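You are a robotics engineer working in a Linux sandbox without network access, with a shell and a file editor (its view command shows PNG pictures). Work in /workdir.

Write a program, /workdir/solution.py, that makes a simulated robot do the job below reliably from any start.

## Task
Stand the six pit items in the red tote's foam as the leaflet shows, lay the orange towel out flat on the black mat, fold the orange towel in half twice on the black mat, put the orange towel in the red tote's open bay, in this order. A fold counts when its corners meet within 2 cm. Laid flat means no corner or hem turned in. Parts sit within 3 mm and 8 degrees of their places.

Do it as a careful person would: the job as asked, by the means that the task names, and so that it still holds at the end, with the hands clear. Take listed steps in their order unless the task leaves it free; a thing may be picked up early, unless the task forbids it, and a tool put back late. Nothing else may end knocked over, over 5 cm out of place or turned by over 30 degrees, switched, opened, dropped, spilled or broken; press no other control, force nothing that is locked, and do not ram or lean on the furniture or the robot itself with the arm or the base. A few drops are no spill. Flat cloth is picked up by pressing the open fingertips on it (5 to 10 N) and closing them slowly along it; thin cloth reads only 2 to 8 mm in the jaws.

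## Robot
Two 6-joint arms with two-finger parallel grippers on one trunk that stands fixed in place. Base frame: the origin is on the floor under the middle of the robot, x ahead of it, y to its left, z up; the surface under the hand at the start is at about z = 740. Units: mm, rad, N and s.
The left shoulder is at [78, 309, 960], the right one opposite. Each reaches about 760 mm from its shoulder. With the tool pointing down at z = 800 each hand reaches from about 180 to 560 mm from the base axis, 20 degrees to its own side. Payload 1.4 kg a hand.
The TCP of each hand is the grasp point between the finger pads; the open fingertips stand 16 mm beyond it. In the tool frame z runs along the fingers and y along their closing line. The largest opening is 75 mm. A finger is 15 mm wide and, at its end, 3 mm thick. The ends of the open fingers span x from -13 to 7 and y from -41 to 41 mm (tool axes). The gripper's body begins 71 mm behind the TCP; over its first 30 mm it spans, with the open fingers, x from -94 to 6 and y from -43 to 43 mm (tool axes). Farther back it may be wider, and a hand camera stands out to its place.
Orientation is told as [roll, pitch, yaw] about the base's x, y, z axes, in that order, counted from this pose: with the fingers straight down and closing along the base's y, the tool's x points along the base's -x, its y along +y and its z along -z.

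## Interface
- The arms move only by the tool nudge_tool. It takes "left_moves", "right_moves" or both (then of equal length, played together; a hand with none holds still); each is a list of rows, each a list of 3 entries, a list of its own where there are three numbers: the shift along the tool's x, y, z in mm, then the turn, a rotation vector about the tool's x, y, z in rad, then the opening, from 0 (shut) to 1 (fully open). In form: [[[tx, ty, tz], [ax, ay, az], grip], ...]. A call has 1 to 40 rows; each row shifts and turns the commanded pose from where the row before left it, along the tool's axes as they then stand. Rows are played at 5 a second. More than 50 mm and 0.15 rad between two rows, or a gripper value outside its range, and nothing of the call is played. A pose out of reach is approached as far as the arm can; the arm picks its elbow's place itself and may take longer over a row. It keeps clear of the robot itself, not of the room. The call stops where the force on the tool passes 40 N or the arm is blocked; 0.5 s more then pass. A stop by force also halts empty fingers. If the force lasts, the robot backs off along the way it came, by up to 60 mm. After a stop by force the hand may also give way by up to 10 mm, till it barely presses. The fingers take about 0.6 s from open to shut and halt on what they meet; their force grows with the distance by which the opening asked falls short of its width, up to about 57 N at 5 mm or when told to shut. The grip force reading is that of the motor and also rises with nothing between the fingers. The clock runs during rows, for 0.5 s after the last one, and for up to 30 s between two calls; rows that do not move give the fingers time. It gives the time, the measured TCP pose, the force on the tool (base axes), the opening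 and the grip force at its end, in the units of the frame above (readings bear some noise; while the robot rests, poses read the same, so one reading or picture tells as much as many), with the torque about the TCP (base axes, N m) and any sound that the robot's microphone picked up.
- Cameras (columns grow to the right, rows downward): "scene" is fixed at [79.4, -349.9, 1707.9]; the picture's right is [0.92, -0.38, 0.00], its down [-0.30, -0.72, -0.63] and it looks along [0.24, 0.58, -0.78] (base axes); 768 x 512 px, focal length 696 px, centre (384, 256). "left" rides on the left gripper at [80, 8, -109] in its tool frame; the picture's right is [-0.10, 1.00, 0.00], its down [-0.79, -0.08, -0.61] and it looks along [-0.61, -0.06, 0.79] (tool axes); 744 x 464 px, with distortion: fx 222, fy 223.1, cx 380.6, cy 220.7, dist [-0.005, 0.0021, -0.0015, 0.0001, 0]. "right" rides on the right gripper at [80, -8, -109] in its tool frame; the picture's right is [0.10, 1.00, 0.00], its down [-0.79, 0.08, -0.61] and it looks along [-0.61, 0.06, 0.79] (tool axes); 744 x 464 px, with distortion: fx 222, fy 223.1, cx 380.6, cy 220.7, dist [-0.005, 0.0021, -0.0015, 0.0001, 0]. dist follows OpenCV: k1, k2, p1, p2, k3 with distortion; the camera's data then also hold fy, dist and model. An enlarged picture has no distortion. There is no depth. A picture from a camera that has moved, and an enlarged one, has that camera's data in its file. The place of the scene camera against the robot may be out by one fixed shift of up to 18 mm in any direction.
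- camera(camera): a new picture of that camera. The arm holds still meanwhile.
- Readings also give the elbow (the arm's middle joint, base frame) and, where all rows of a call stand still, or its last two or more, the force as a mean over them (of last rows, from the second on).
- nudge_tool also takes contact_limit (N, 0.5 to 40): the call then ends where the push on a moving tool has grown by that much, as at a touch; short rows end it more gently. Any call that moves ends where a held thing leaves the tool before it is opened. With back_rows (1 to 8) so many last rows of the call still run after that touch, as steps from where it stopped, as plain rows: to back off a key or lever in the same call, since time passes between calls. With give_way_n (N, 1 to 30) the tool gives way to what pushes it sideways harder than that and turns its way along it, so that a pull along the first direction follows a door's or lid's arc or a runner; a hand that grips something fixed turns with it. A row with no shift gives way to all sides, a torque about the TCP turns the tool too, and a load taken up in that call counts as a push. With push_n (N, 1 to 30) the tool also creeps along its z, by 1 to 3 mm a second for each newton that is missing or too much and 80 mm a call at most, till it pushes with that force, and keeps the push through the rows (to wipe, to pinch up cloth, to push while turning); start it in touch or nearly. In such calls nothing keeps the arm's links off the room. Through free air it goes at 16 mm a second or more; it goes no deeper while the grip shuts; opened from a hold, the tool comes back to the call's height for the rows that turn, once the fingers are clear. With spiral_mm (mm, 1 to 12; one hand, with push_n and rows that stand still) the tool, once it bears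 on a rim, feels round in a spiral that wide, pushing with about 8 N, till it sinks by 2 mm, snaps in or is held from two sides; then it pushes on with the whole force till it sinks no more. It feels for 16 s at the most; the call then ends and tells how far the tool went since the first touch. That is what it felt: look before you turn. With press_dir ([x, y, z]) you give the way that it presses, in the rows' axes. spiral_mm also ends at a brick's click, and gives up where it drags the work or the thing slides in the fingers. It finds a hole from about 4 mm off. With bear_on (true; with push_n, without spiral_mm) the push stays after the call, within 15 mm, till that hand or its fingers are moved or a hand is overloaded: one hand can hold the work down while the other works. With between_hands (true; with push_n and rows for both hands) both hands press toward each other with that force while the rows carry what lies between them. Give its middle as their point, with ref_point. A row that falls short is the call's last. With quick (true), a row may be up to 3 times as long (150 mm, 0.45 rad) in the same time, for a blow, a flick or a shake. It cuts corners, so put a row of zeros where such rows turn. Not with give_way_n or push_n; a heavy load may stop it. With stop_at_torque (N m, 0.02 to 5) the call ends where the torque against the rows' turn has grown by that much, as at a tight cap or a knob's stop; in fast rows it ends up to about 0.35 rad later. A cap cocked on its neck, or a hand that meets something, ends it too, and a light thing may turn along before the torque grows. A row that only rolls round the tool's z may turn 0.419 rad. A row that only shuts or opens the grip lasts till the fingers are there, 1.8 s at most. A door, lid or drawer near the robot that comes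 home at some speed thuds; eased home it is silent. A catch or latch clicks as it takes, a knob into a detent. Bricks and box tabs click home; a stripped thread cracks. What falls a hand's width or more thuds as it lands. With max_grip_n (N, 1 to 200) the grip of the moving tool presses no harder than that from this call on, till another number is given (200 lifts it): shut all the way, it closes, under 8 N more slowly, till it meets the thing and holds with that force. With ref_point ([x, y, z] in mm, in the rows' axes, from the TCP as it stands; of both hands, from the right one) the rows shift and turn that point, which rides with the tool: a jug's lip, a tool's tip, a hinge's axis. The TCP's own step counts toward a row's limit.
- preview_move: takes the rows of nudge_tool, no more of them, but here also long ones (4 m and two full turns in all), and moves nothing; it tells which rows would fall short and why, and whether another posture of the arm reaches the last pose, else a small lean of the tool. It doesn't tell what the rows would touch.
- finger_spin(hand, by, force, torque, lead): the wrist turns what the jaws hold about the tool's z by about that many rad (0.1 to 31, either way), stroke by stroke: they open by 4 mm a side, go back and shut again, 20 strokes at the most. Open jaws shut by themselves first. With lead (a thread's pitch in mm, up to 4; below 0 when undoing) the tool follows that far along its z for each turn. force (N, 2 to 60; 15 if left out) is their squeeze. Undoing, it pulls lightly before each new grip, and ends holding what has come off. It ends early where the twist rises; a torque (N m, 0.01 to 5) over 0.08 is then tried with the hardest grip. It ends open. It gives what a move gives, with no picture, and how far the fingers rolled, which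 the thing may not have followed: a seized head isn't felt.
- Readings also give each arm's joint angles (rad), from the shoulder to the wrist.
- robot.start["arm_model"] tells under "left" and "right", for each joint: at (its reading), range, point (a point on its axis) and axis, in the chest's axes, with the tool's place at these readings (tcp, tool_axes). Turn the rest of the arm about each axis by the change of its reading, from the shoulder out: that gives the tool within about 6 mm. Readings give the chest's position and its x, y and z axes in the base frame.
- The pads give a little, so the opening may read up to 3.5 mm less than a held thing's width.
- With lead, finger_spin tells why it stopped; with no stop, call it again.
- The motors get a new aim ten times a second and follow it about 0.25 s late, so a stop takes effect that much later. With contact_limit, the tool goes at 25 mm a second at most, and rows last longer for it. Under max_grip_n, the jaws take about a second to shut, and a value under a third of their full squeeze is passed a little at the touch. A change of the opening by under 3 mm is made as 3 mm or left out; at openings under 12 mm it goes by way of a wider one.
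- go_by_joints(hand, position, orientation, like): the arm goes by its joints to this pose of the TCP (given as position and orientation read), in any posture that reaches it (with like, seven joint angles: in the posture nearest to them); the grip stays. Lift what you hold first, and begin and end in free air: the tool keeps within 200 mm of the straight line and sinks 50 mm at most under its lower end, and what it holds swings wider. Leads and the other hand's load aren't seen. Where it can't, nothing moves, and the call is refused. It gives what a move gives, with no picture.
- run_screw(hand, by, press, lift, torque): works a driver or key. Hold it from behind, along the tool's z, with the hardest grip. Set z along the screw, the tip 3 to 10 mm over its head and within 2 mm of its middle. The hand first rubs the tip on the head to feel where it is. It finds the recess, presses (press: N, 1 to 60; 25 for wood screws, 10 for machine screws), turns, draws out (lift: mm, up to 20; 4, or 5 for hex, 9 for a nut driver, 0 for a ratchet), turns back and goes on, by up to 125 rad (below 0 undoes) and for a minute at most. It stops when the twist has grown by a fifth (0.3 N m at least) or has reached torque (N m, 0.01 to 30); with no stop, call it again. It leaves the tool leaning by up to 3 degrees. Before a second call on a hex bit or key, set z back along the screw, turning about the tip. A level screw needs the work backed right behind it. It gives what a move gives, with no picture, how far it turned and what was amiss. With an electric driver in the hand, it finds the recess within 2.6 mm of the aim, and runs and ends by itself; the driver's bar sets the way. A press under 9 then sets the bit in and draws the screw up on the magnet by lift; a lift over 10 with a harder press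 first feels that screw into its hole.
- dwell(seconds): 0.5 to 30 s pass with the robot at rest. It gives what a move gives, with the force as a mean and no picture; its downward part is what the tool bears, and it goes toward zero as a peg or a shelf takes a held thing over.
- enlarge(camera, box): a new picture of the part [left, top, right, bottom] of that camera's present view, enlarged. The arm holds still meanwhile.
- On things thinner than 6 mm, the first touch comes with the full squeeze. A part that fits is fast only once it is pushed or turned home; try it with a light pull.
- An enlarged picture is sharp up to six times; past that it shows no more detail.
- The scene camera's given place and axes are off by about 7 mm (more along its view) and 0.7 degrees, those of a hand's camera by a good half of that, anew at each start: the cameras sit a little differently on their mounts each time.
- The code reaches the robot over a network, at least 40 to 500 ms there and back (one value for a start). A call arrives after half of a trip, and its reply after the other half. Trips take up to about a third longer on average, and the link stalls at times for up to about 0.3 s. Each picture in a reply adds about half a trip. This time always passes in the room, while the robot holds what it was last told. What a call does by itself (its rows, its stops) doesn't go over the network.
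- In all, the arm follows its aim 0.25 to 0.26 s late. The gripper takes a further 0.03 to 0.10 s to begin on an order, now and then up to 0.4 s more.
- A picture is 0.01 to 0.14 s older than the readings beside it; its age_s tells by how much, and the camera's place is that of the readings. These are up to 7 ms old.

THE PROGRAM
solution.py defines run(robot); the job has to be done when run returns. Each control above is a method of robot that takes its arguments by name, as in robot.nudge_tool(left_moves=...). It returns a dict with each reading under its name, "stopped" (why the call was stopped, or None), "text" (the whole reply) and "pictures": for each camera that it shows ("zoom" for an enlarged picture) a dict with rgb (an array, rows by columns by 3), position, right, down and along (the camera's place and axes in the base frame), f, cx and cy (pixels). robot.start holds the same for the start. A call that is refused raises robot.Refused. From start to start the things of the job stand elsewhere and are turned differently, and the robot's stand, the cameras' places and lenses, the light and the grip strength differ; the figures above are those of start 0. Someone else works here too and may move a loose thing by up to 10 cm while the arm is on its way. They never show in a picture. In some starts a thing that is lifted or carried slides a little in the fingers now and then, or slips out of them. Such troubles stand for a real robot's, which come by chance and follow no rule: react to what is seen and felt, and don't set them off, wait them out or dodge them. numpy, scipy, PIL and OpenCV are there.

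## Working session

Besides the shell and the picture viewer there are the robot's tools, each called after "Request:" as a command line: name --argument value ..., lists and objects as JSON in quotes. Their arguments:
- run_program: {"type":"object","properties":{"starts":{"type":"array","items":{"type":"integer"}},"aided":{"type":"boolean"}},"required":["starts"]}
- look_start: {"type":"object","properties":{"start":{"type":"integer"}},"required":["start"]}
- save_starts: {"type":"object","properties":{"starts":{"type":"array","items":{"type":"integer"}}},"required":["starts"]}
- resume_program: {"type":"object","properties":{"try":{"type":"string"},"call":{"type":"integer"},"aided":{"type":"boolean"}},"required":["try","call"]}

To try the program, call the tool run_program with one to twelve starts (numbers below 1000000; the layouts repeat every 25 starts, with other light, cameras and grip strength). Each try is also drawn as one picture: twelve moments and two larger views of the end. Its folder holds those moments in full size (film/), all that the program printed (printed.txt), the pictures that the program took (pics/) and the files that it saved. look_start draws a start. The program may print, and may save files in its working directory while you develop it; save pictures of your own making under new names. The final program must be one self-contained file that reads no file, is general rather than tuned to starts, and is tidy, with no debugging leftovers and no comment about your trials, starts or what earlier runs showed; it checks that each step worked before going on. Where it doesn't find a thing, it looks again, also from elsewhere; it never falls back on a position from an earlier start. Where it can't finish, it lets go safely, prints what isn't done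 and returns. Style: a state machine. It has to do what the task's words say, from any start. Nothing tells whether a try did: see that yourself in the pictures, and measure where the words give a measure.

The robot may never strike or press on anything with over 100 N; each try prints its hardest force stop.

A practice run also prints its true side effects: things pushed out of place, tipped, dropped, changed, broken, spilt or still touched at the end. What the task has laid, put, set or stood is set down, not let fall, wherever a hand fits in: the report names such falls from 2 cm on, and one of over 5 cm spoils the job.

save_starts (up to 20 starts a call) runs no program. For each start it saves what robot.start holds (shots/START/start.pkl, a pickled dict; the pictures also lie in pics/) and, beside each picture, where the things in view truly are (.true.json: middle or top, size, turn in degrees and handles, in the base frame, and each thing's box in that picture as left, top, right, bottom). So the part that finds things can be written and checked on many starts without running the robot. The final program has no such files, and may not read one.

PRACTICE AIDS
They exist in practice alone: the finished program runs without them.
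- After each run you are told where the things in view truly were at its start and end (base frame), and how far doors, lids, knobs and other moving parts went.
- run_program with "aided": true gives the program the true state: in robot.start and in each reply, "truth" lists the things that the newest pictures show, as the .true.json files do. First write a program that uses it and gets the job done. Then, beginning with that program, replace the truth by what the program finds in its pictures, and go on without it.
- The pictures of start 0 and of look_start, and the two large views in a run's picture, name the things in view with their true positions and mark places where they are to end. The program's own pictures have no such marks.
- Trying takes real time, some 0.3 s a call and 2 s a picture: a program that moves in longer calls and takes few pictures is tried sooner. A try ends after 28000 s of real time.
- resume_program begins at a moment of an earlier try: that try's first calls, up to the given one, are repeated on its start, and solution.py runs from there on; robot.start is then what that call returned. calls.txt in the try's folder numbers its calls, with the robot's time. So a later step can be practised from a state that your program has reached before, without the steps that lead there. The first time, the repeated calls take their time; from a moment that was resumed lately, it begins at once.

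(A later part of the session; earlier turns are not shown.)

```bash
cd /workdir; cat src/50_towel.py src/55_folding.py src/90_main.py
```

```text
# ---------------------------------------------------------------- laying the towel flat

HEM = 30.0
DEPTHS = {SHORT_SIDE: LONG_SIDE, LONG_SIDE: SHORT_SIDE, DIAGONAL: 250.0}      # how far the towel extends from such a line
BRISK = 110
FOR_PINCHING = np.array([(-155, -230), (165, 260)])      # lower and upper bounds of a part of the table
FOR_CLOTH = np.array([(-245, -255), (210, 300)])


def astray(places, bounds):
    return (length(places[..., :2] - np.clip(places[..., :2], *bounds)) / 12) ** 2


@dataclass
class Edge:
    """A line on the table, or many: its middle, and the heading across it that leads away from the robot."""
    middle: np.ndarray
    away: float

    @classmethod
    def grid(cls, xs, ys, degrees):
        x, y, away = choices(xs, ys, np.radians(degrees))
        return cls(np.column_stack([x, y]), away)

    def __getitem__(self, index):
        return Edge(self.middle[index], self.away[index])

    @property
    def along(self):
        """Heading from the right hand's end to the left one's."""
        return self.away + np.pi / 2

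    def mark(self, hand, span, ahead=0.0, z=0.0):
        beside = SIDE[hand] * span / 2 * bearing(self.along)
        return at_height(self.middle + beside + np.asarray(ahead)[..., None] * bearing(self.away), z)

    def marks(self, span, *steps):
        """Each hand's marks for steps given as distance beyond the line, and height."""
        return {hand: np.array([self.mark(hand, span, *step) for step in steps]) for hand in HANDS}


class Spreader:
    """States that lay the towel flat. However it is held, a corner hangs lowest, and that lies free once the towel is
    drawn over the mat. So round by round the hands get from the heap to one corner, to two, and to those of an edge.
    Taken by the free corners of an edge, the towel is laid out toward the robot."""

    def __init__(self, rig, cloth, then):
        self.rig, self.cloth, self.then = rig, cloth, then
        self.edge = self.width = self.spread = self.corners = self.held = None
        self.kept, self.let_go = {}, []
        self.rounds = self.repeats = 0
        self.chance = np.random.default_rng(0)
        self.turned_back = self.done = False

    def burden(self, ways):
        """How hard it is for the hands to go these ways, and how near the hem hangs to other things at their start."""
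        ends = [way[0] for way in ways.values()]
        room = self.rig.distance(at_height(np.linspace(ends[0], ends[-1], 9), 45.0), ("table", "towel", "rim", "foam")).min(0)
        return sum(self.cloth.strain(hand, way).max(0) for hand, way in ways.items()) + (np.maximum(28 - room, 0) / 15) ** 2

    def begin(self):
        """Chooses which edge of the flat towel faces the robot, and where."""
        plans = []
        for away, width, depth in ((0, LONG_SIDE, SHORT_SIDE), (90, SHORT_SIDE, LONG_SIDE)):
            lines = Edge.grid(np.arange(-40.0, 11, 5), np.arange(-40.0, 41, 5), [away])
            edges = Edge(lines.middle - (depth / 2 + 15) * bearing(lines.away), lines.away)
            costs = (self.burden(edges.marks(width - 2 * HEM, (depth + 35, depth), (HEM, 0))) + depth / 200
                     + sum((off_mat(ends).max(0) / 8) ** 2 for ends in edges.marks(width, (0, 0), (depth, 0)).values())
                     + length(lines.middle) / 30)
            plans.append((costs.min(), edges[costs.argmin()], width))
        _, self.edge, self.width = min(plans, key=lambda plan: plan[0])
        return self.inspect

    def inspect(self):
        self.spread = self.cloth.survey(np.zeros(2))
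        slack = min(2 * self.repeats, 6)
        self.done = not self.kept and self.spread.is_neat(0, slack) and off_mat(self.spread.rim).max() < 15 + slack
        if self.done or self.rounds >= 40:
            return self.then if self.done else None
        self.rounds += 1
        return self.choose

    def choose(self):
        """Two corners if they are worth it, or else one to hang the towel from."""
        rig, spread = self.rig, self.spread
        grasps = self.grasps([corner for corner in spread.corners
                              if all(length(corner.place - kept.place) > 70 for kept in self.kept.values())])
        grasps += [(0.0, hand, corner, rig.joints(hand)) for hand, corner in self.kept.items()]
        grasps = grasps or self.grasps([Corner(place, heading(spread.rim.mean(0) - place), 2.3, 15.0, 9.0)
                                        for place in spread.rim[::60]])
        if not grasps:
            raise StepFailed("no hand reaches the towel")
        _, hand, corner, _ = min(grasps, key=lambda grasp: grasp[0] + self.risk(grasp[2]) + 2 * self.was_held(grasp[2]))
        plans = [(3 + 5 * spread.area / (LONG_SIDE * SHORT_SIDE) + self.risk(corner), self.trail, {hand: corner})]
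        leftward = unit(rig.root("left") - rig.root("right"))[:2]
        for (cost, hand, left, q), (more, other, right, other_q) in itertools.product(grasps, repeat=2):
            line = left.place - right.place
            if (hand, other) == HANDS and length(line) > 70 and unit(line) @ leftward > -0.35:
                plans.append((cost + more + self.pair_cost(left, right) + 0.03 * max(50 - rig.arms_apart(hand, q, other_q), 0),
                              self.take_pair, {hand: left, other: right}))
        _, state, self.corners = min(plans, key=lambda plan: plan[0])
        return state

    def grasps(self, corners):
        """The cost, hand, corner and posture of each pinch that can be made."""
        pinches = [(*self.cloth.pinch_pose(hand, corner), hand, corner) for hand in HANDS for corner in corners]
        return [(cost / 2, hand, corner, self.rig.solve(hand, goal @ FROM_TIPS)[0])
                for goal, cost, hand, corner in pinches if cost < NEVER]

    def risk(self, corner):
        return 3 * min(corner.doubt, 1) + 0.1 * corner.doubt + self.chance.uniform(0, 0.3 + self.rounds / 20)

    def was_held(self, corner):
        return any(length(corner.place - place) < 45 for place in self.let_go)

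    def extents(self, left, right):
        """How far the towel lies beyond the line through two corners, and how far on the robot's side of it."""
        beyond = (self.spread.rim - left.place) @ axes(heading(right.place - left.place))[1]
        return beyond.max(), -beyond.min()

    def pair_cost(self, left, right):
        """How unlike the wanted edge two corners are. It is a free hem, and shares one corner with any other line."""
        beyond, before = self.extents(left, right)
        again = self.was_held(left) + self.was_held(right)
        if self.held == self.width:
            history = (0, 1.5, 1.5 * self.turned_back + 0.7 * self.repeats)[again] + 2 * (before > beyond)
        else:
            history = (3 * bool(self.held), 0, 4)[again]
        return (self.risk(left) + self.risk(right) + min(beyond / 50, before / 50, 2) + history
                + abs(length(left.place - right.place) - self.width) / 200)

    def free_hands(self):
        """Lets go of a kept corner that is not among the chosen ones."""
        for hand, corner in self.kept.items():
            if self.corners.get(hand) is not corner:
                self.cloth.release(hand)
        self.kept = {}

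    def trail(self):
        """Hangs the towel from a corner and draws it out to its length, with an end in the reach of each hand."""
        rig, cloth = self.rig, self.cloth
        (hand, corner), = self.corners.items()
        self.free_hands()
        rig.rest(OTHER[hand])
        if not rig.holds(hand):
            cloth.pinch(hand, corner)
        steps = (-60, 470), (220, 200), (370, 25)
        lines = Edge.grid(np.arange(-120.0, 121, 20), np.arange(-200.0, 201, 20), np.arange(0, 360, 12))
        ways, ends = ({hand: lines.marks(0, *marks)[hand]} for marks in (steps, [(-10, 0), (380, 0)]))
        costs = (self.burden(ways) + astray(1.2 * ends[hand], FOR_PINCHING).max(0) + cloth.jostle(ways).max(0)
                 + np.min([cloth.strain(each, ends[hand][0]) + cloth.strain(OTHER[each], ends[hand][1]) for each in HANDS], 0))
        self.held, self.repeats = None, 0
        return self.lay_down({hand: ways[hand][:, costs.argmin()]})

    def take_pair(self):
        """Pinched cloth stays face up, so the held hem lands flat only with the towel on the side where it lay."""
        left, right = self.corners.values()
        self.free_hands()
        kept = any(map(self.rig.holds, HANDS))
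        self.cloth.pinch_edge(self.corners)
        span = self.cloth.stretch()
        held = min(DEPTHS, key=lambda line: abs(line - 2.5 * HEM - span))
        self.held, self.repeats = held, (self.repeats + 1) * (held == self.held)
        beyond, before = self.extents(left, right)
        clean = (held == self.width and not kept and max(left.doubt, right.doubt) < 1.5 and before < 35
                 and length(left.place - right.place) > self.width - 70)
        self.turned_back = not clean and (kept or beyond > before)
        return self.lay_out if clean else self.draw_out

    def draw_out(self):
        """Lays the towel down away from the robot, so that the corners that hang lowest come to lie in reach."""
        cloth, span = self.cloth, self.cloth.span() - 10
        sure = [hand for hand in HANDS if self.corners[hand].doubt < 1]
        drawn = DEPTHS[self.held] - 25 - 45 * self.turned_back + 25 * (len(sure) < 2)
        steps = (-60, drawn + 65), (0.4 * drawn, 0.55 * drawn), (drawn, 25)
        lines = Edge.grid(np.arange(-180.0, 61, 15), np.arange(-225.0, 151, 15), np.arange(-45, 121, 15))
        ways, hem = lines.marks(span, *steps), lines.marks(130 if self.held == DIAGONAL else span + 70, (0, 0))
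        turn = wrap(lines.along - heading(self.rig.root("left") - self.rig.root("right")))
        costs = (self.burden(ways) + cloth.jostle(ways).max(0) + length(lines.middle - 0.85 * self.edge.middle) / 200 + (turn / 1.2) ** 4
                 + sum(astray(ways[hand][-1], FOR_PINCHING) + astray(hem[hand][0], FOR_CLOTH) for hand in HANDS))
        if self.held == self.width or not sure:
            sequels = {(): {hand: hem[hand][0] for hand in HANDS}}
        else:
            sequels = {(hand,): {hand: ways[hand][-1], OTHER[hand]: hem[hand][0]} for hand in sure}
        totals = {keepers: costs + cloth.jostle(places) / 3 + sum(3 * self.corners[hand].doubt for hand in keepers)
                  + sum(cloth.strain(hand, place) + astray(place, FOR_PINCHING) for hand, place in places.items())
                  for keepers, places in sequels.items()}
        keepers = min(totals, key=lambda keepers: totals[keepers].min())
        return self.lay_down({hand: way[:, totals[keepers].argmin()] for hand, way in ways.items()}, keepers)

    def lay_out(self):
        """The far hem has to land beyond its place: cloth that is pushed rolls under."""
        depth = DEPTHS[self.width]
        steps = (depth + 35, depth - 15), (depth - 100, depth - 145), (HEM - 10, 22)
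        return self.lay_down(self.edge.marks(self.cloth.span() - 8, *steps))

    def lay_down(self, ways, keepers=()):
        """Lays the towel along the ways and lets go, but for a corner that is needed again."""
        cloth = self.cloth
        cloth.lay(ways, BRISK)
        places = {hand: cloth.tips(hand)[:2] + cloth.flap(hand) for hand in ways}
        self.let_go = list(places.values())
        self.kept = {hand: replace(self.corners[hand], place=places[hand], doubt=self.corners[hand].doubt + 0.2) for hand in keepers}
        cloth.release(*set(ways) - set(keepers))
        return self.inspect

    def recover(self):
        """Lowers what the hands hold onto the middle of the mat, or else where they are."""
        rig, cloth = self.rig, self.cloth
        self.held, self.kept, self.let_go = None, {}, []
        rig.blocks.pop("towel", None)
        holders = [hand for hand in HANDS if rig.holds(hand)]
        try:
            for hand in set(HANDS) - set(holders):
                rig.let_go(hand)
                rig.rest(hand)
            for hand in holders:
                cloth.take_hold(hand, rig.tool(hand) @ inverse(FROM_TIPS))
            top = max((cloth.tips(hand)[2] for hand in holders), default=0)
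            if top > 70:
                beside = unit(rig.root("left") - rig.root("right")) * min(cloth.span() / 2, 110)
                cloth.sweep({hand: at_height(SIDE[hand] * beside, np.array([top, 45])) for hand in holders})
        finally:
            for hand in holders:
                rig.let_go(hand)
        return self.inspect
# ---------------------------------------------------------------- folding the towel and stowing it

LAY_UNDER = ((-75, 305), (55, 165), (140, 85), (110, 95))
BRING_BACK = ((130, 45, 75), (25, 15, 48), (15, 0, 24))
HEM_PINCH = np.array([22.0, -45.0])
HEM_LANDING = np.array([-42.0, -45.0])
ARC = ((15, 50, 0), (60, 110, 0), (130, 145, -0.2), (200, 125, -0.4))
LAND = ((90, 30, 55), (25, 0, 33))
PINCH_TILT, LANDING_TILT = 0.175, -0.44
ROLL_OUT = ((1, 0, 12), (3, 0, 24), (6, 0, 36), (12, 0, 45), (22, 2, 45), (32, 10, 45), (35, 30, 45), (30, 65, 45))
BACK_OUT = ((3, 3, 18), (6, 6, 26), (9, 9, 34), (12, 12, 42), (0, 14, 42), (-12, 22, 42), (-20, 50, 42), (-20, 80, 42))
RIDGE_OPENING, RIDGE_TILT, SCOOP_TILT = 55.0, 0.78, 1.05


class Folder:
    """States that fold the flat towel twice and put it in the bay. For the first fold it is lifted by its near hem,
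    the far hem is laid down under it, and the held corners are brought back onto that. For the second, one end is
    pinched against a finger that stands on the mat, and carried over."""

    def __init__(self, rig):
        self.rig, self.cloth = rig, ClothHands(rig)
        self.spreader = Spreader(rig, self.cloth, self.take_hem)
        self.begin = self.spreader.begin
        self.spread = self.place = self.toward = self.line = self.hand = self.grip = self.mate = None
        self.folds = 0
        self.done = False

    def undone(self):
        steps = ["lay the towel flat", "fold the towel", "fold the towel again", "put the towel in the bay"]
        return steps[self.spreader.done + self.folds + self.done:]

    @property
    def layers(self):
        return 2 ** self.folds

    def take_hem(self):
        spread, self.folds = self.spreader.spread, 0
        self.cloth.pinch_edge({hand: spread.corner_near(spread.box_corner(0.0, -1, SIDE[hand]), 40) for hand in HANDS})
        return self.lay_under

    def lay_under(self):
        """Lays the lower half down away from the robot, as well in line with the bay as the hands reach."""
        span = LONG_SIDE - sum(abs(self.cloth.flap(hand)[1]) for hand in HANDS) - 4
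        lines = Edge.grid(np.arange(-150.0, -39, 5), np.arange(-25.0, 26, 5), [0])
        costs = (self.spreader.burden(lines.marks(span, *LAY_UNDER, (0, 0))) + length(lines.middle) / 150
                 + sum((off_mat(lines.mark(hand, LONG_SIDE + 20)) / 12) ** 2 for hand in HANDS))
        self.line = lines[costs.argmin()]
        self.cloth.lay(self.line.marks(span, *LAY_UNDER))
        return self.bring_back

    def bring_back(self):
        """Brings the held corners down on the lower ones, which are looked at anew on the way."""
        rig, cloth = self.rig, self.cloth
        mates = {hand: self.line.mark(hand, LONG_SIDE)[:2] for hand in HANDS}
        for within, short, z in BRING_BACK:
            for hand in HANDS:
                seen = [corner.place for corner in Spread([rig.look(hand)]).corners
                        if length(corner.place - mates[hand]) < within and np.cos(corner.inward + SIDE[hand] * np.pi / 4) > 0.8]
                mates[hand] = min(seen, key=lambda place: place[0], default=mates[hand])
            last = cloth.sweep({hand: [at_height(mates[hand] - cloth.flap(hand) + [short, 0], z)] for hand in HANDS}, speed=12)
        for hand in HANDS:
            rig.settle(hand, last[hand] @ FROM_TIPS, within=3, tries=1)
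        cloth.release(*HANDS)
        self.place, self.folds = sum(mates.values()) / 2 + [SHORT_SIDE / 4, 0], 1
        return self.check_folds

    def check_folds(self):
        """A fold whose corners do not meet has a larger outline than it should."""
        self.spread = self.cloth.survey(self.place, self.layers)
        self.place, self.toward, _ = self.spread.box(np.pi / 2)
        if not self.spread.is_neat(self.folds):
            self.folds = 0
            raise StepFailed("the corners of the fold do not meet")
        return self.take_ridge if self.folds == 2 else self.take_end

    def choose_hand(self, frames, opening):
        """The hand for which the way through the frames is easier; the other one is put to rest."""
        grips = {hand: self.cloth.choose_grip(hand, np.array(frames), opening) for hand in HANDS}
        self.hand = min(HANDS, key=lambda hand: grips[hand][1])
        self.grip = grips[self.hand][0]
        self.rig.rest(OTHER[self.hand])
        self.cloth.hover(self.hand, frames[0] @ self.grip, opening)
        return self.hand

    def seen_corner(self, place, within):
        return Spread([self.rig.look(self.hand)], self.layers).corner_near(place, within).place

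    def take_end(self):
        corner, self.mate = (self.spread.corner_near(self.spread.box_corner(self.toward, end, 1), 40).place for end in (-1, 1))
        places = at_height([corner, self.mate] + np.array([HEM_PINCH, HEM_LANDING]) @ axes(self.toward), np.array([0, 35]))
        frames = tilted(places, self.toward, [PINCH_TILT, LANDING_TILT])
        hand = self.choose_hand(frames, PINCH_OPENING)
        goal = shifted(frames[0] @ self.grip, at_height(self.seen_corner(corner, 25) - corner, 0.0))
        if not self.cloth.pinch_at(hand, goal):
            raise StepFailed("the fingers did not get the towel's end")
        return self.carry_over

    def carry_over(self):
        """Brings the held end down on the other one, which is looked at anew on the way, and lets it roll out."""
        rig, cloth, hand = self.rig, self.cloth, self.hand
        ahead, z, tilt = np.transpose(ARC)
        places = at_height(cloth.tips(hand)[:2] + ahead[:, None] * bearing(self.toward), z)
        cloth.steer({hand: tilted(places, self.toward, tilt) @ self.grip})
        for within, short, z in LAND:
            self.mate = self.seen_corner(self.mate, within)
            place = at_height(self.mate + (HEM_LANDING - [short, 0]) @ axes(self.toward), z)
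            last = cloth.steer({hand: [tilted(place, self.toward, LANDING_TILT) @ self.grip]}, speed=12)
        rig.settle(hand, last[hand] @ FROM_TIPS, within=2, tries=2)
        cloth.slip_off({hand: self.toward}, ROLL_OUT)
        self.place, self.folds = self.mate - [95, 65] @ axes(self.toward), 2
        return self.check_folds

    def way_to_bay(self):
        """Frames that draw the package by its ridge over the rim and to the far end of the bay."""
        bay = self.rig.calibration.tote @ flat_pose(*BAY_MIDDLE, np.pi / 2)
        return bay @ tilted([(240, 0, 40), (180, 0, 62), (60, 0, 62), (-30, 0, 50), (-72, 0, 30), (-72, 0, 16)], 0.0, RIDGE_TILT)

    def ridge_frame(self):
        """Where the open fingertips are when the lower one lies under the bulge of the second fold."""
        ahead, beside = axes(self.toward) @ (self.spread.rim - self.place).T
        ridge = np.percentile(ahead[abs(beside) < 25], 25)
        ahead, z = RIDGE_OPENING / 2 * bearing(SCOOP_TILT) + [ridge, 0]
        return tilted(at_height(self.place + ahead * bearing(self.toward), z), self.toward, SCOOP_TILT)

    def take_ridge(self):
        """Slides one finger along the mat up to the ridge and closes the other down on it."""
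        rig, cloth = self.rig, self.cloth
        hand = self.choose_hand([self.ridge_frame(), *self.way_to_bay()[1::2]], RIDGE_OPENING)
        self.spread = self.spread.confirmed_by(rig.look(hand))
        goal, back = self.ridge_frame() @ self.grip, at_height(-22 * bearing(self.toward), 0.0)
        cloth.poise(hand, shifted(goal, back), RIDGE_OPENING)
        rig.lower(hand, shifted(goal @ FROM_TIPS, back - 3 * UP))
        rig.shift(hand, -1.5 * back, speed=6)
        openings = np.linspace(RIDGE_OPENING, 0, 10)[[*range(1, 10), -1, -1]]
        to_lower_finger = -np.sign(goal[2, 1]) * goal[:3, 1] @ rig.calibration.base[:3, :3]
        rig.play({hand: shifted(rig.aim[hand], (RIDGE_OPENING - openings)[:, None] / 2 * to_lower_finger)}, {hand: openings})
        rig.shift(hand, back + 40 * UP, speed=12)
        cloth.take_hold(hand, goal)
        return self.draw_into_bay

    def draw_into_bay(self):
        self.cloth.steer({self.hand: self.way_to_bay()[:2] @ self.grip})
        self.rig.look(self.hand)
        frames = self.way_to_bay()
        self.cloth.steer({self.hand: frames[2:] @ self.grip})
        toward = heading(frames[-1, :3, 0])
        self.cloth.slip_off({self.hand: toward}, BACK_OUT)
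        self.place = frames[-1, :2, 3] + 75 * bearing(toward)
        return self.check_bay

    def check_bay(self):
        rig = self.rig
        rig.blocks.pop("towel", None)
        self.spread = self.cloth.survey(self.place, self.layers)
        rim = carry(inverse(rig.calibration.tote), at_height(self.spread.rim, 0.0))[:, :2]
        if (abs(rim - BAY_MIDDLE) > BAY_HALF + 5).any():
            raise StepFailed("the towel is not all in the bay")
        self.done = True
        return None

    def recover(self):
        state = self.spreader.recover()
        return self.check_folds if self.folds else state
# ---------------------------------------------------------------- the state machine

class Settler:
    """States that find the mat and the tote and calibrate the hands' cameras."""

    def __init__(self, rig):
        self.rig = rig
        self.done = False

    def undone(self):
        return [] if self.done else ["find the mat and the tote"]

    def begin(self):
        rig = self.rig
        if not rig.calibrate([rig.snapshot(camera) for camera in ("scene",) + HANDS]):
            raise StepFailed("no picture shows the mat and the tote")
        return self.look_at_fingers

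    def look_at_fingers(self):
        rig = self.rig
        for hand in HANDS:
            tips = np.vstack([finger_points(rig.width(hand), side)[:24] for side in (1, -1)])
            rig.calibration.see_fingers(rig.look(hand, carry(rig.tool(hand), tips)), rig.width(hand))
        self.done = True
        return None

    def recover(self):
        """Raises the hands a little, for another view."""
        rig = self.rig
        rig.play({hand: between(rig.aim[hand], shifted(rig.aim[hand], 40 * UP), 20) for hand in HANDS})
        return self.begin


def run_states(machine, patience):
    """Steps through a machine's states; after a failed step it goes on with the machine's recovery."""
    state = machine.begin
    while state is not None and patience > 0:
        try:
            state = state()
        except StepFailed as failure:
            print(f"Setback: {failure}.")
            state, patience = machine.recover, patience - 1


def free_hands(rig):
    for hand in HANDS if rig.calibration is not None else ():
        try:
            rig.let_go(hand)
        except StepFailed as failure:
            print(f"Setback: {failure}.")


def run(robot):
    rig = Rig(robot)
    machines = [(Settler(rig), 4), (Packer(rig), 30), (Folder(rig), 20)]
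    for machine, patience in machines:
        run_states(machine, patience)
        if machine.undone():
            free_hands(rig)
            break
    undone = [step for machine, _ in machines for step in machine.undone()]
    print("Not done: " + "; ".join(undone) + "." if undone else "The pit kit is packed.")
```

```bash
cd /workdir/dev; cat ttrace.py; cat T; cat harness.py; cat build.py
```

```text
LIMIT=2700; VERB=0
def tw(tag=''):
    r=wtruth('orange towel')
    if r is None: return
    c,o=r; dbg('TOWEL',tag,c.astype(int).tolist(),o); return c
def film(rig,tag='',cam='scene'):
    if 'orange towel' not in SPY.truth: return
    p=rig.look(cam); return tw(tag)
def _wrapc(cls,n,after=None,before=None):
    f=getattr(cls,n)
    def g(self,*a,**k):
        if before: before(self,*a,**k)
        r=f(self,*a,**k)
        if after: after(self,r,*a,**k)
        return r
    setattr(cls,n,g)
def _cs(c):
    r=wtruth('orange towel'); return f'({c.place[0]:.0f},{c.place[1]:.0f} {c.doubt:.1f}{"T" if r and length(r[0][:,:2]-c.place).min()<11 else ""})'
_wrapc(Spread,'__init__',lambda s,r,*a,**k:VERB and (dbg('  SPREAD area %.2f open %d'%(s.area/112000,s.open_ended.sum()),*map(_cs,s.corners)),tw()))
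_wrapc(ClothHands,'take_hold',before=lambda s,h,T:dbg('  PINCH',h,T[:2,3].round(),'closing',np.degrees(heading(T[:3,1])).round(),'lean',np.degrees(np.arcsin(-T[2,0])).round(),'width',s.rig.width(h),'tips',s.tips(h).round(),'true',*_near(T[:2,3])))
_wrapc(ClothHands,'stretch',lambda s,r,*a,**k:(dbg('  SPAN',r),film(s.rig,'stretched')))
def gap(tag):
    if 'orange towel' not in SPY.truth: return
    c=wtruth('orange towel')[0]; c=c[np.lexsort((c[:,2],(c[:,1]-c[:,1].min())//200))]; g=max(length(a[:2]-b[:2]) for a in c for b in c)
    dbg('   GAP',tag,*([int(g),(c[1:]-c[0]).astype(int).tolist()] if g<150 else ['pairs',(c[1::2]-c[::2]).astype(int).tolist()]),'at',c[0])
_wrapc(ClothHands,'steer',lambda s,r,ways,*a,**k:(VERB or max(length(r[h][:3,3]-s.tips(h)) for h in ways)>25) and dbg('  steered',*[f'{h[0]} {r[h][:3,3].round()} {s.tips(h).round()} bend {np.degrees(length(s.bend[h].ravel())):.0f} w{s.rig.width(h)}' for h in ways]))
_wrapc(ClothHands,'survey',lambda s,r,*a,**k:(dbg('  BOX %.2f'%(r.area/112000),*[np.round(x) for x in r.box(np.pi/2)[::2]],*map(_cs,r.corners)),tw(),gap('survey') if len(a)>1 else 0))
def _near(p):
    r=wtruth('orange towel')
    return [] if r is None else [(c-at_height(p,0.)).round().astype(int).tolist() for c in r[0] if length(c[:2]-p)<110]
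_wrapc(Spread,'corner_near',lambda s,r,*a:dbg('  corner',r.place.round(),'true-seen',*_near(r.place)))
_wrapc(Spread,'is_neat',lambda s,r,f,*a:dbg('  NEAT',f,r,'cut',[int(length(s.rim-s.box_corner(0.,*e)).min()) for e in itertools.product((-1,1),repeat=2)]))
_wrapc(ClothHands,'lay',lambda s,r,ways,*a:dbg('  LAY',*[f'{h[0]} {w[0].round()} {w[-1].round()} at {s.tips(h).round()}' for h,w in ways.items()]))
def _rs(machine,patience):
    state=machine.begin
    while state is not None and patience>0 and time.time()-SPY.t0<LIMIT:
        it=getattr(machine,'item',None)
        dbg('STATE',state.__name__,it.name if it else '',wtruth(it.name) if it else '','call',SPY.n,'real %.0f'%(time.time()-SPY.t0))
        try: state=state()
        except StepFailed as failure:
            print(f"Setback: {failure}."); state,patience=machine.recover,patience-1
run_states=_rs
#!/bin/bash
for f in /workdir/runs/$1*/log.txt; do echo "== $f"; grep -v "^ *\[\|fix \|^ *[~^]*$" $f | sed 's/, /,/g;s/\.\([] ]\)/\1/g;s/  */ /g' | awk '$0!=p{print} {p=$0}' | cut -c1-${2:-170}; done
import sys, os, time, pickle, traceback, io
class Spy:
    def __init__(s, robot):
        s.r = robot; s.start = robot.start; s.Refused = robot.Refused; s.n = 0; s.truth = {}; s.t0=time.time(); s.rig=None
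        s.upd(robot.start); s.log=open('log.txt','w',buffering=1)
    def upd(s, r):
        for t in r.get('truth') or []: s.truth[t['name']] = t
    def __getattr__(s, name):
        def f(**k):
            t = time.time(); r = getattr(s.r, name)(**k); s.n += 1; s.upd(r)
            o = f'  [{s.n}] {name} '
            for h in ('left','right'):
                if h+'_moves' in k and name=='nudge_tool':
                    o += f"{h[0]}x{len(k[h+'_moves'])} p{r[h+'_position']} F{r[h+'_wrist_force']} w{r[h+'_gripper_width']} g{r[h+'_grip_force']} "
            o += ' '.join(f'{a}={b}' for a, b in k.items() if not a.endswith('_moves'))
            extra=[l for l in r['text'].split('\n') if not l.startswith(('left_','right_','time_s','chest','taken','enlarged','head pan')) and 'joints allow' not in l]
            s.log.write(o + f" t={r.get('time_s')} real={time.time()-t:.1f} {r['stopped'] or ''} {extra or ''}\n")
            return r
        return f
SPY=None
def dbg(*a): SPY.log.write(' '.join(str(np.round(x,2) if isinstance(x,(np.ndarray,float)) else x) for x in a)+'\n')
def keep(name,obj): pickle.dump(obj,open(name+'.pkl','wb'))
def picdump(p): return dict(camera=p.camera,rgb=p.rgb.astype(np.uint8),focal=p.focal,centre=p.centre,dist=p.dist,frame=p.frame,hidden=p.hidden,locked=p.locked)
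def wtruth(name):
    if name not in SPY.truth or 'black mat' not in SPY.truth: return None
    m=SPY.truth['black mat']; W=inverse(flat_pose(m['top'][0],m['top'][1],np.radians(m['yaw']+90),742.)); t=SPY.truth[name]
    if 'own_corners' in t: return carry(W,np.array(t['own_corners'])).round(), t['lies_open']
    return carry(W,np.array([t['centre']]))[0].round(1), t['yaw']-m['yaw']-90, t['tilt']
_see=Calibration.see_station
def _see2(self,p,*a,**k):
    f=_see(self,p,*a,**k)
    if SPY and SPY.n: dbg(f'     fix {p.camera} {f.matched} {f.share:.2f} d',np.degrees(f.change[:3]).round(1),f.change[3:6].round(1),'sd',np.sqrt(np.diag(f.cov))[3:6].round(1),'tote',self['tote'].round(2))
    return f
Calibration.see_station=_see2
_reg=Rig.register
def _reg2(self,p,*a,**k):
    _reg(self,p,*a,**k)
    d=picdump(p); d['covered']=cv2.imencode('.png',p.covered)[1]; d['truth']=dict(SPY.truth); d['base']=self.calibration.base
    d['tools']={h:self.tool(h) for h in HANDS}; d['widths']={h:self.width(h) for h in HANDS}; d['tote']=self.calibration.tote
    d['rgb']=cv2.imencode('.png',d['rgb'])[1]; d['hidden']=cv2.imencode('.png',d['hidden'])[1]
    keep(f'p{SPY.n:03d}_{p.camera}',d)
    return p
Rig.register=_reg2
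_init=Rig.__init__
def _init2(self,robot): _init(self,robot); SPY.rig=self
Rig.__init__=_init2
def harness(fn):
    def run(robot):
        global SPY
        np.set_printoptions(suppress=True,linewidth=200)
        SPY = Spy(robot); out=sys.stdout; sys.stdout=SPY.log
        try: fn(SPY)
        except Exception: SPY.log.write(traceback.format_exc()); out.write(traceback.format_exc()[-200:])
        sys.stdout=out; [print(l.strip()[:150]) for l in open('log.txt') if l.startswith(('Setback','Not done','The pit'))]; print('real %.0f s'%(time.time()-SPY.t0))
    return run
import glob,sys,symtable,builtins,ast,re
parts=[open(f).read().rstrip()+'\n' for f in sorted(glob.glob('/workdir/src/*.py'))]
code='\n\n'.join(parts)
open('/workdir/dev/lib.py','w').write(code)
def check(code):
    top=symtable.symtable(code,'s','exec')
    known={s.get_name() for s in top.get_symbols() if s.is_assigned() or s.is_imported() or s.is_namespace()}|set(dir(builtins))
    def walk(t):
        for s in t.get_symbols():
            if s.is_referenced() and (s.is_global() or t is top) and s.get_name() not in known|{'self'}: print('UNDEFINED',s.get_name(),'in',t.get_name())
        for c in t.get_children(): walk(c)
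    walk(top)
    tree=ast.parse(code)
    defined=set(re.findall(r'def (\w+)',code))|set(re.findall(r'^    (\w+)(?:, (?:\w+))* ?[:=]',code,re.M))
    for n in ast.walk(tree):
        if isinstance(n,ast.Attribute) and isinstance(n.ctx,ast.Store): defined.add(n.attr)
    for n in ast.walk(tree):
        if isinstance(n,ast.Attribute) and n.attr not in defined:
            v=n.value; nm=v.id if isinstance(v,ast.Name) else v.attr if isinstance(v,ast.Attribute) else None
            if nm in('self','rig','picture','calibration','item','transfer','cloth'): print('NO ATTR',nm,n.attr,n.lineno)
if len(sys.argv)>1:
    if sys.argv[1]!='final':
        code+='\n\n'+open('/workdir/dev/harness.py').read()+''.join('\n\n'+open(f).read() for f in sys.argv[1:])
    open('/workdir/solution.py','w').write(code)
    compile(code,'solution.py','exec')
check(code)
```

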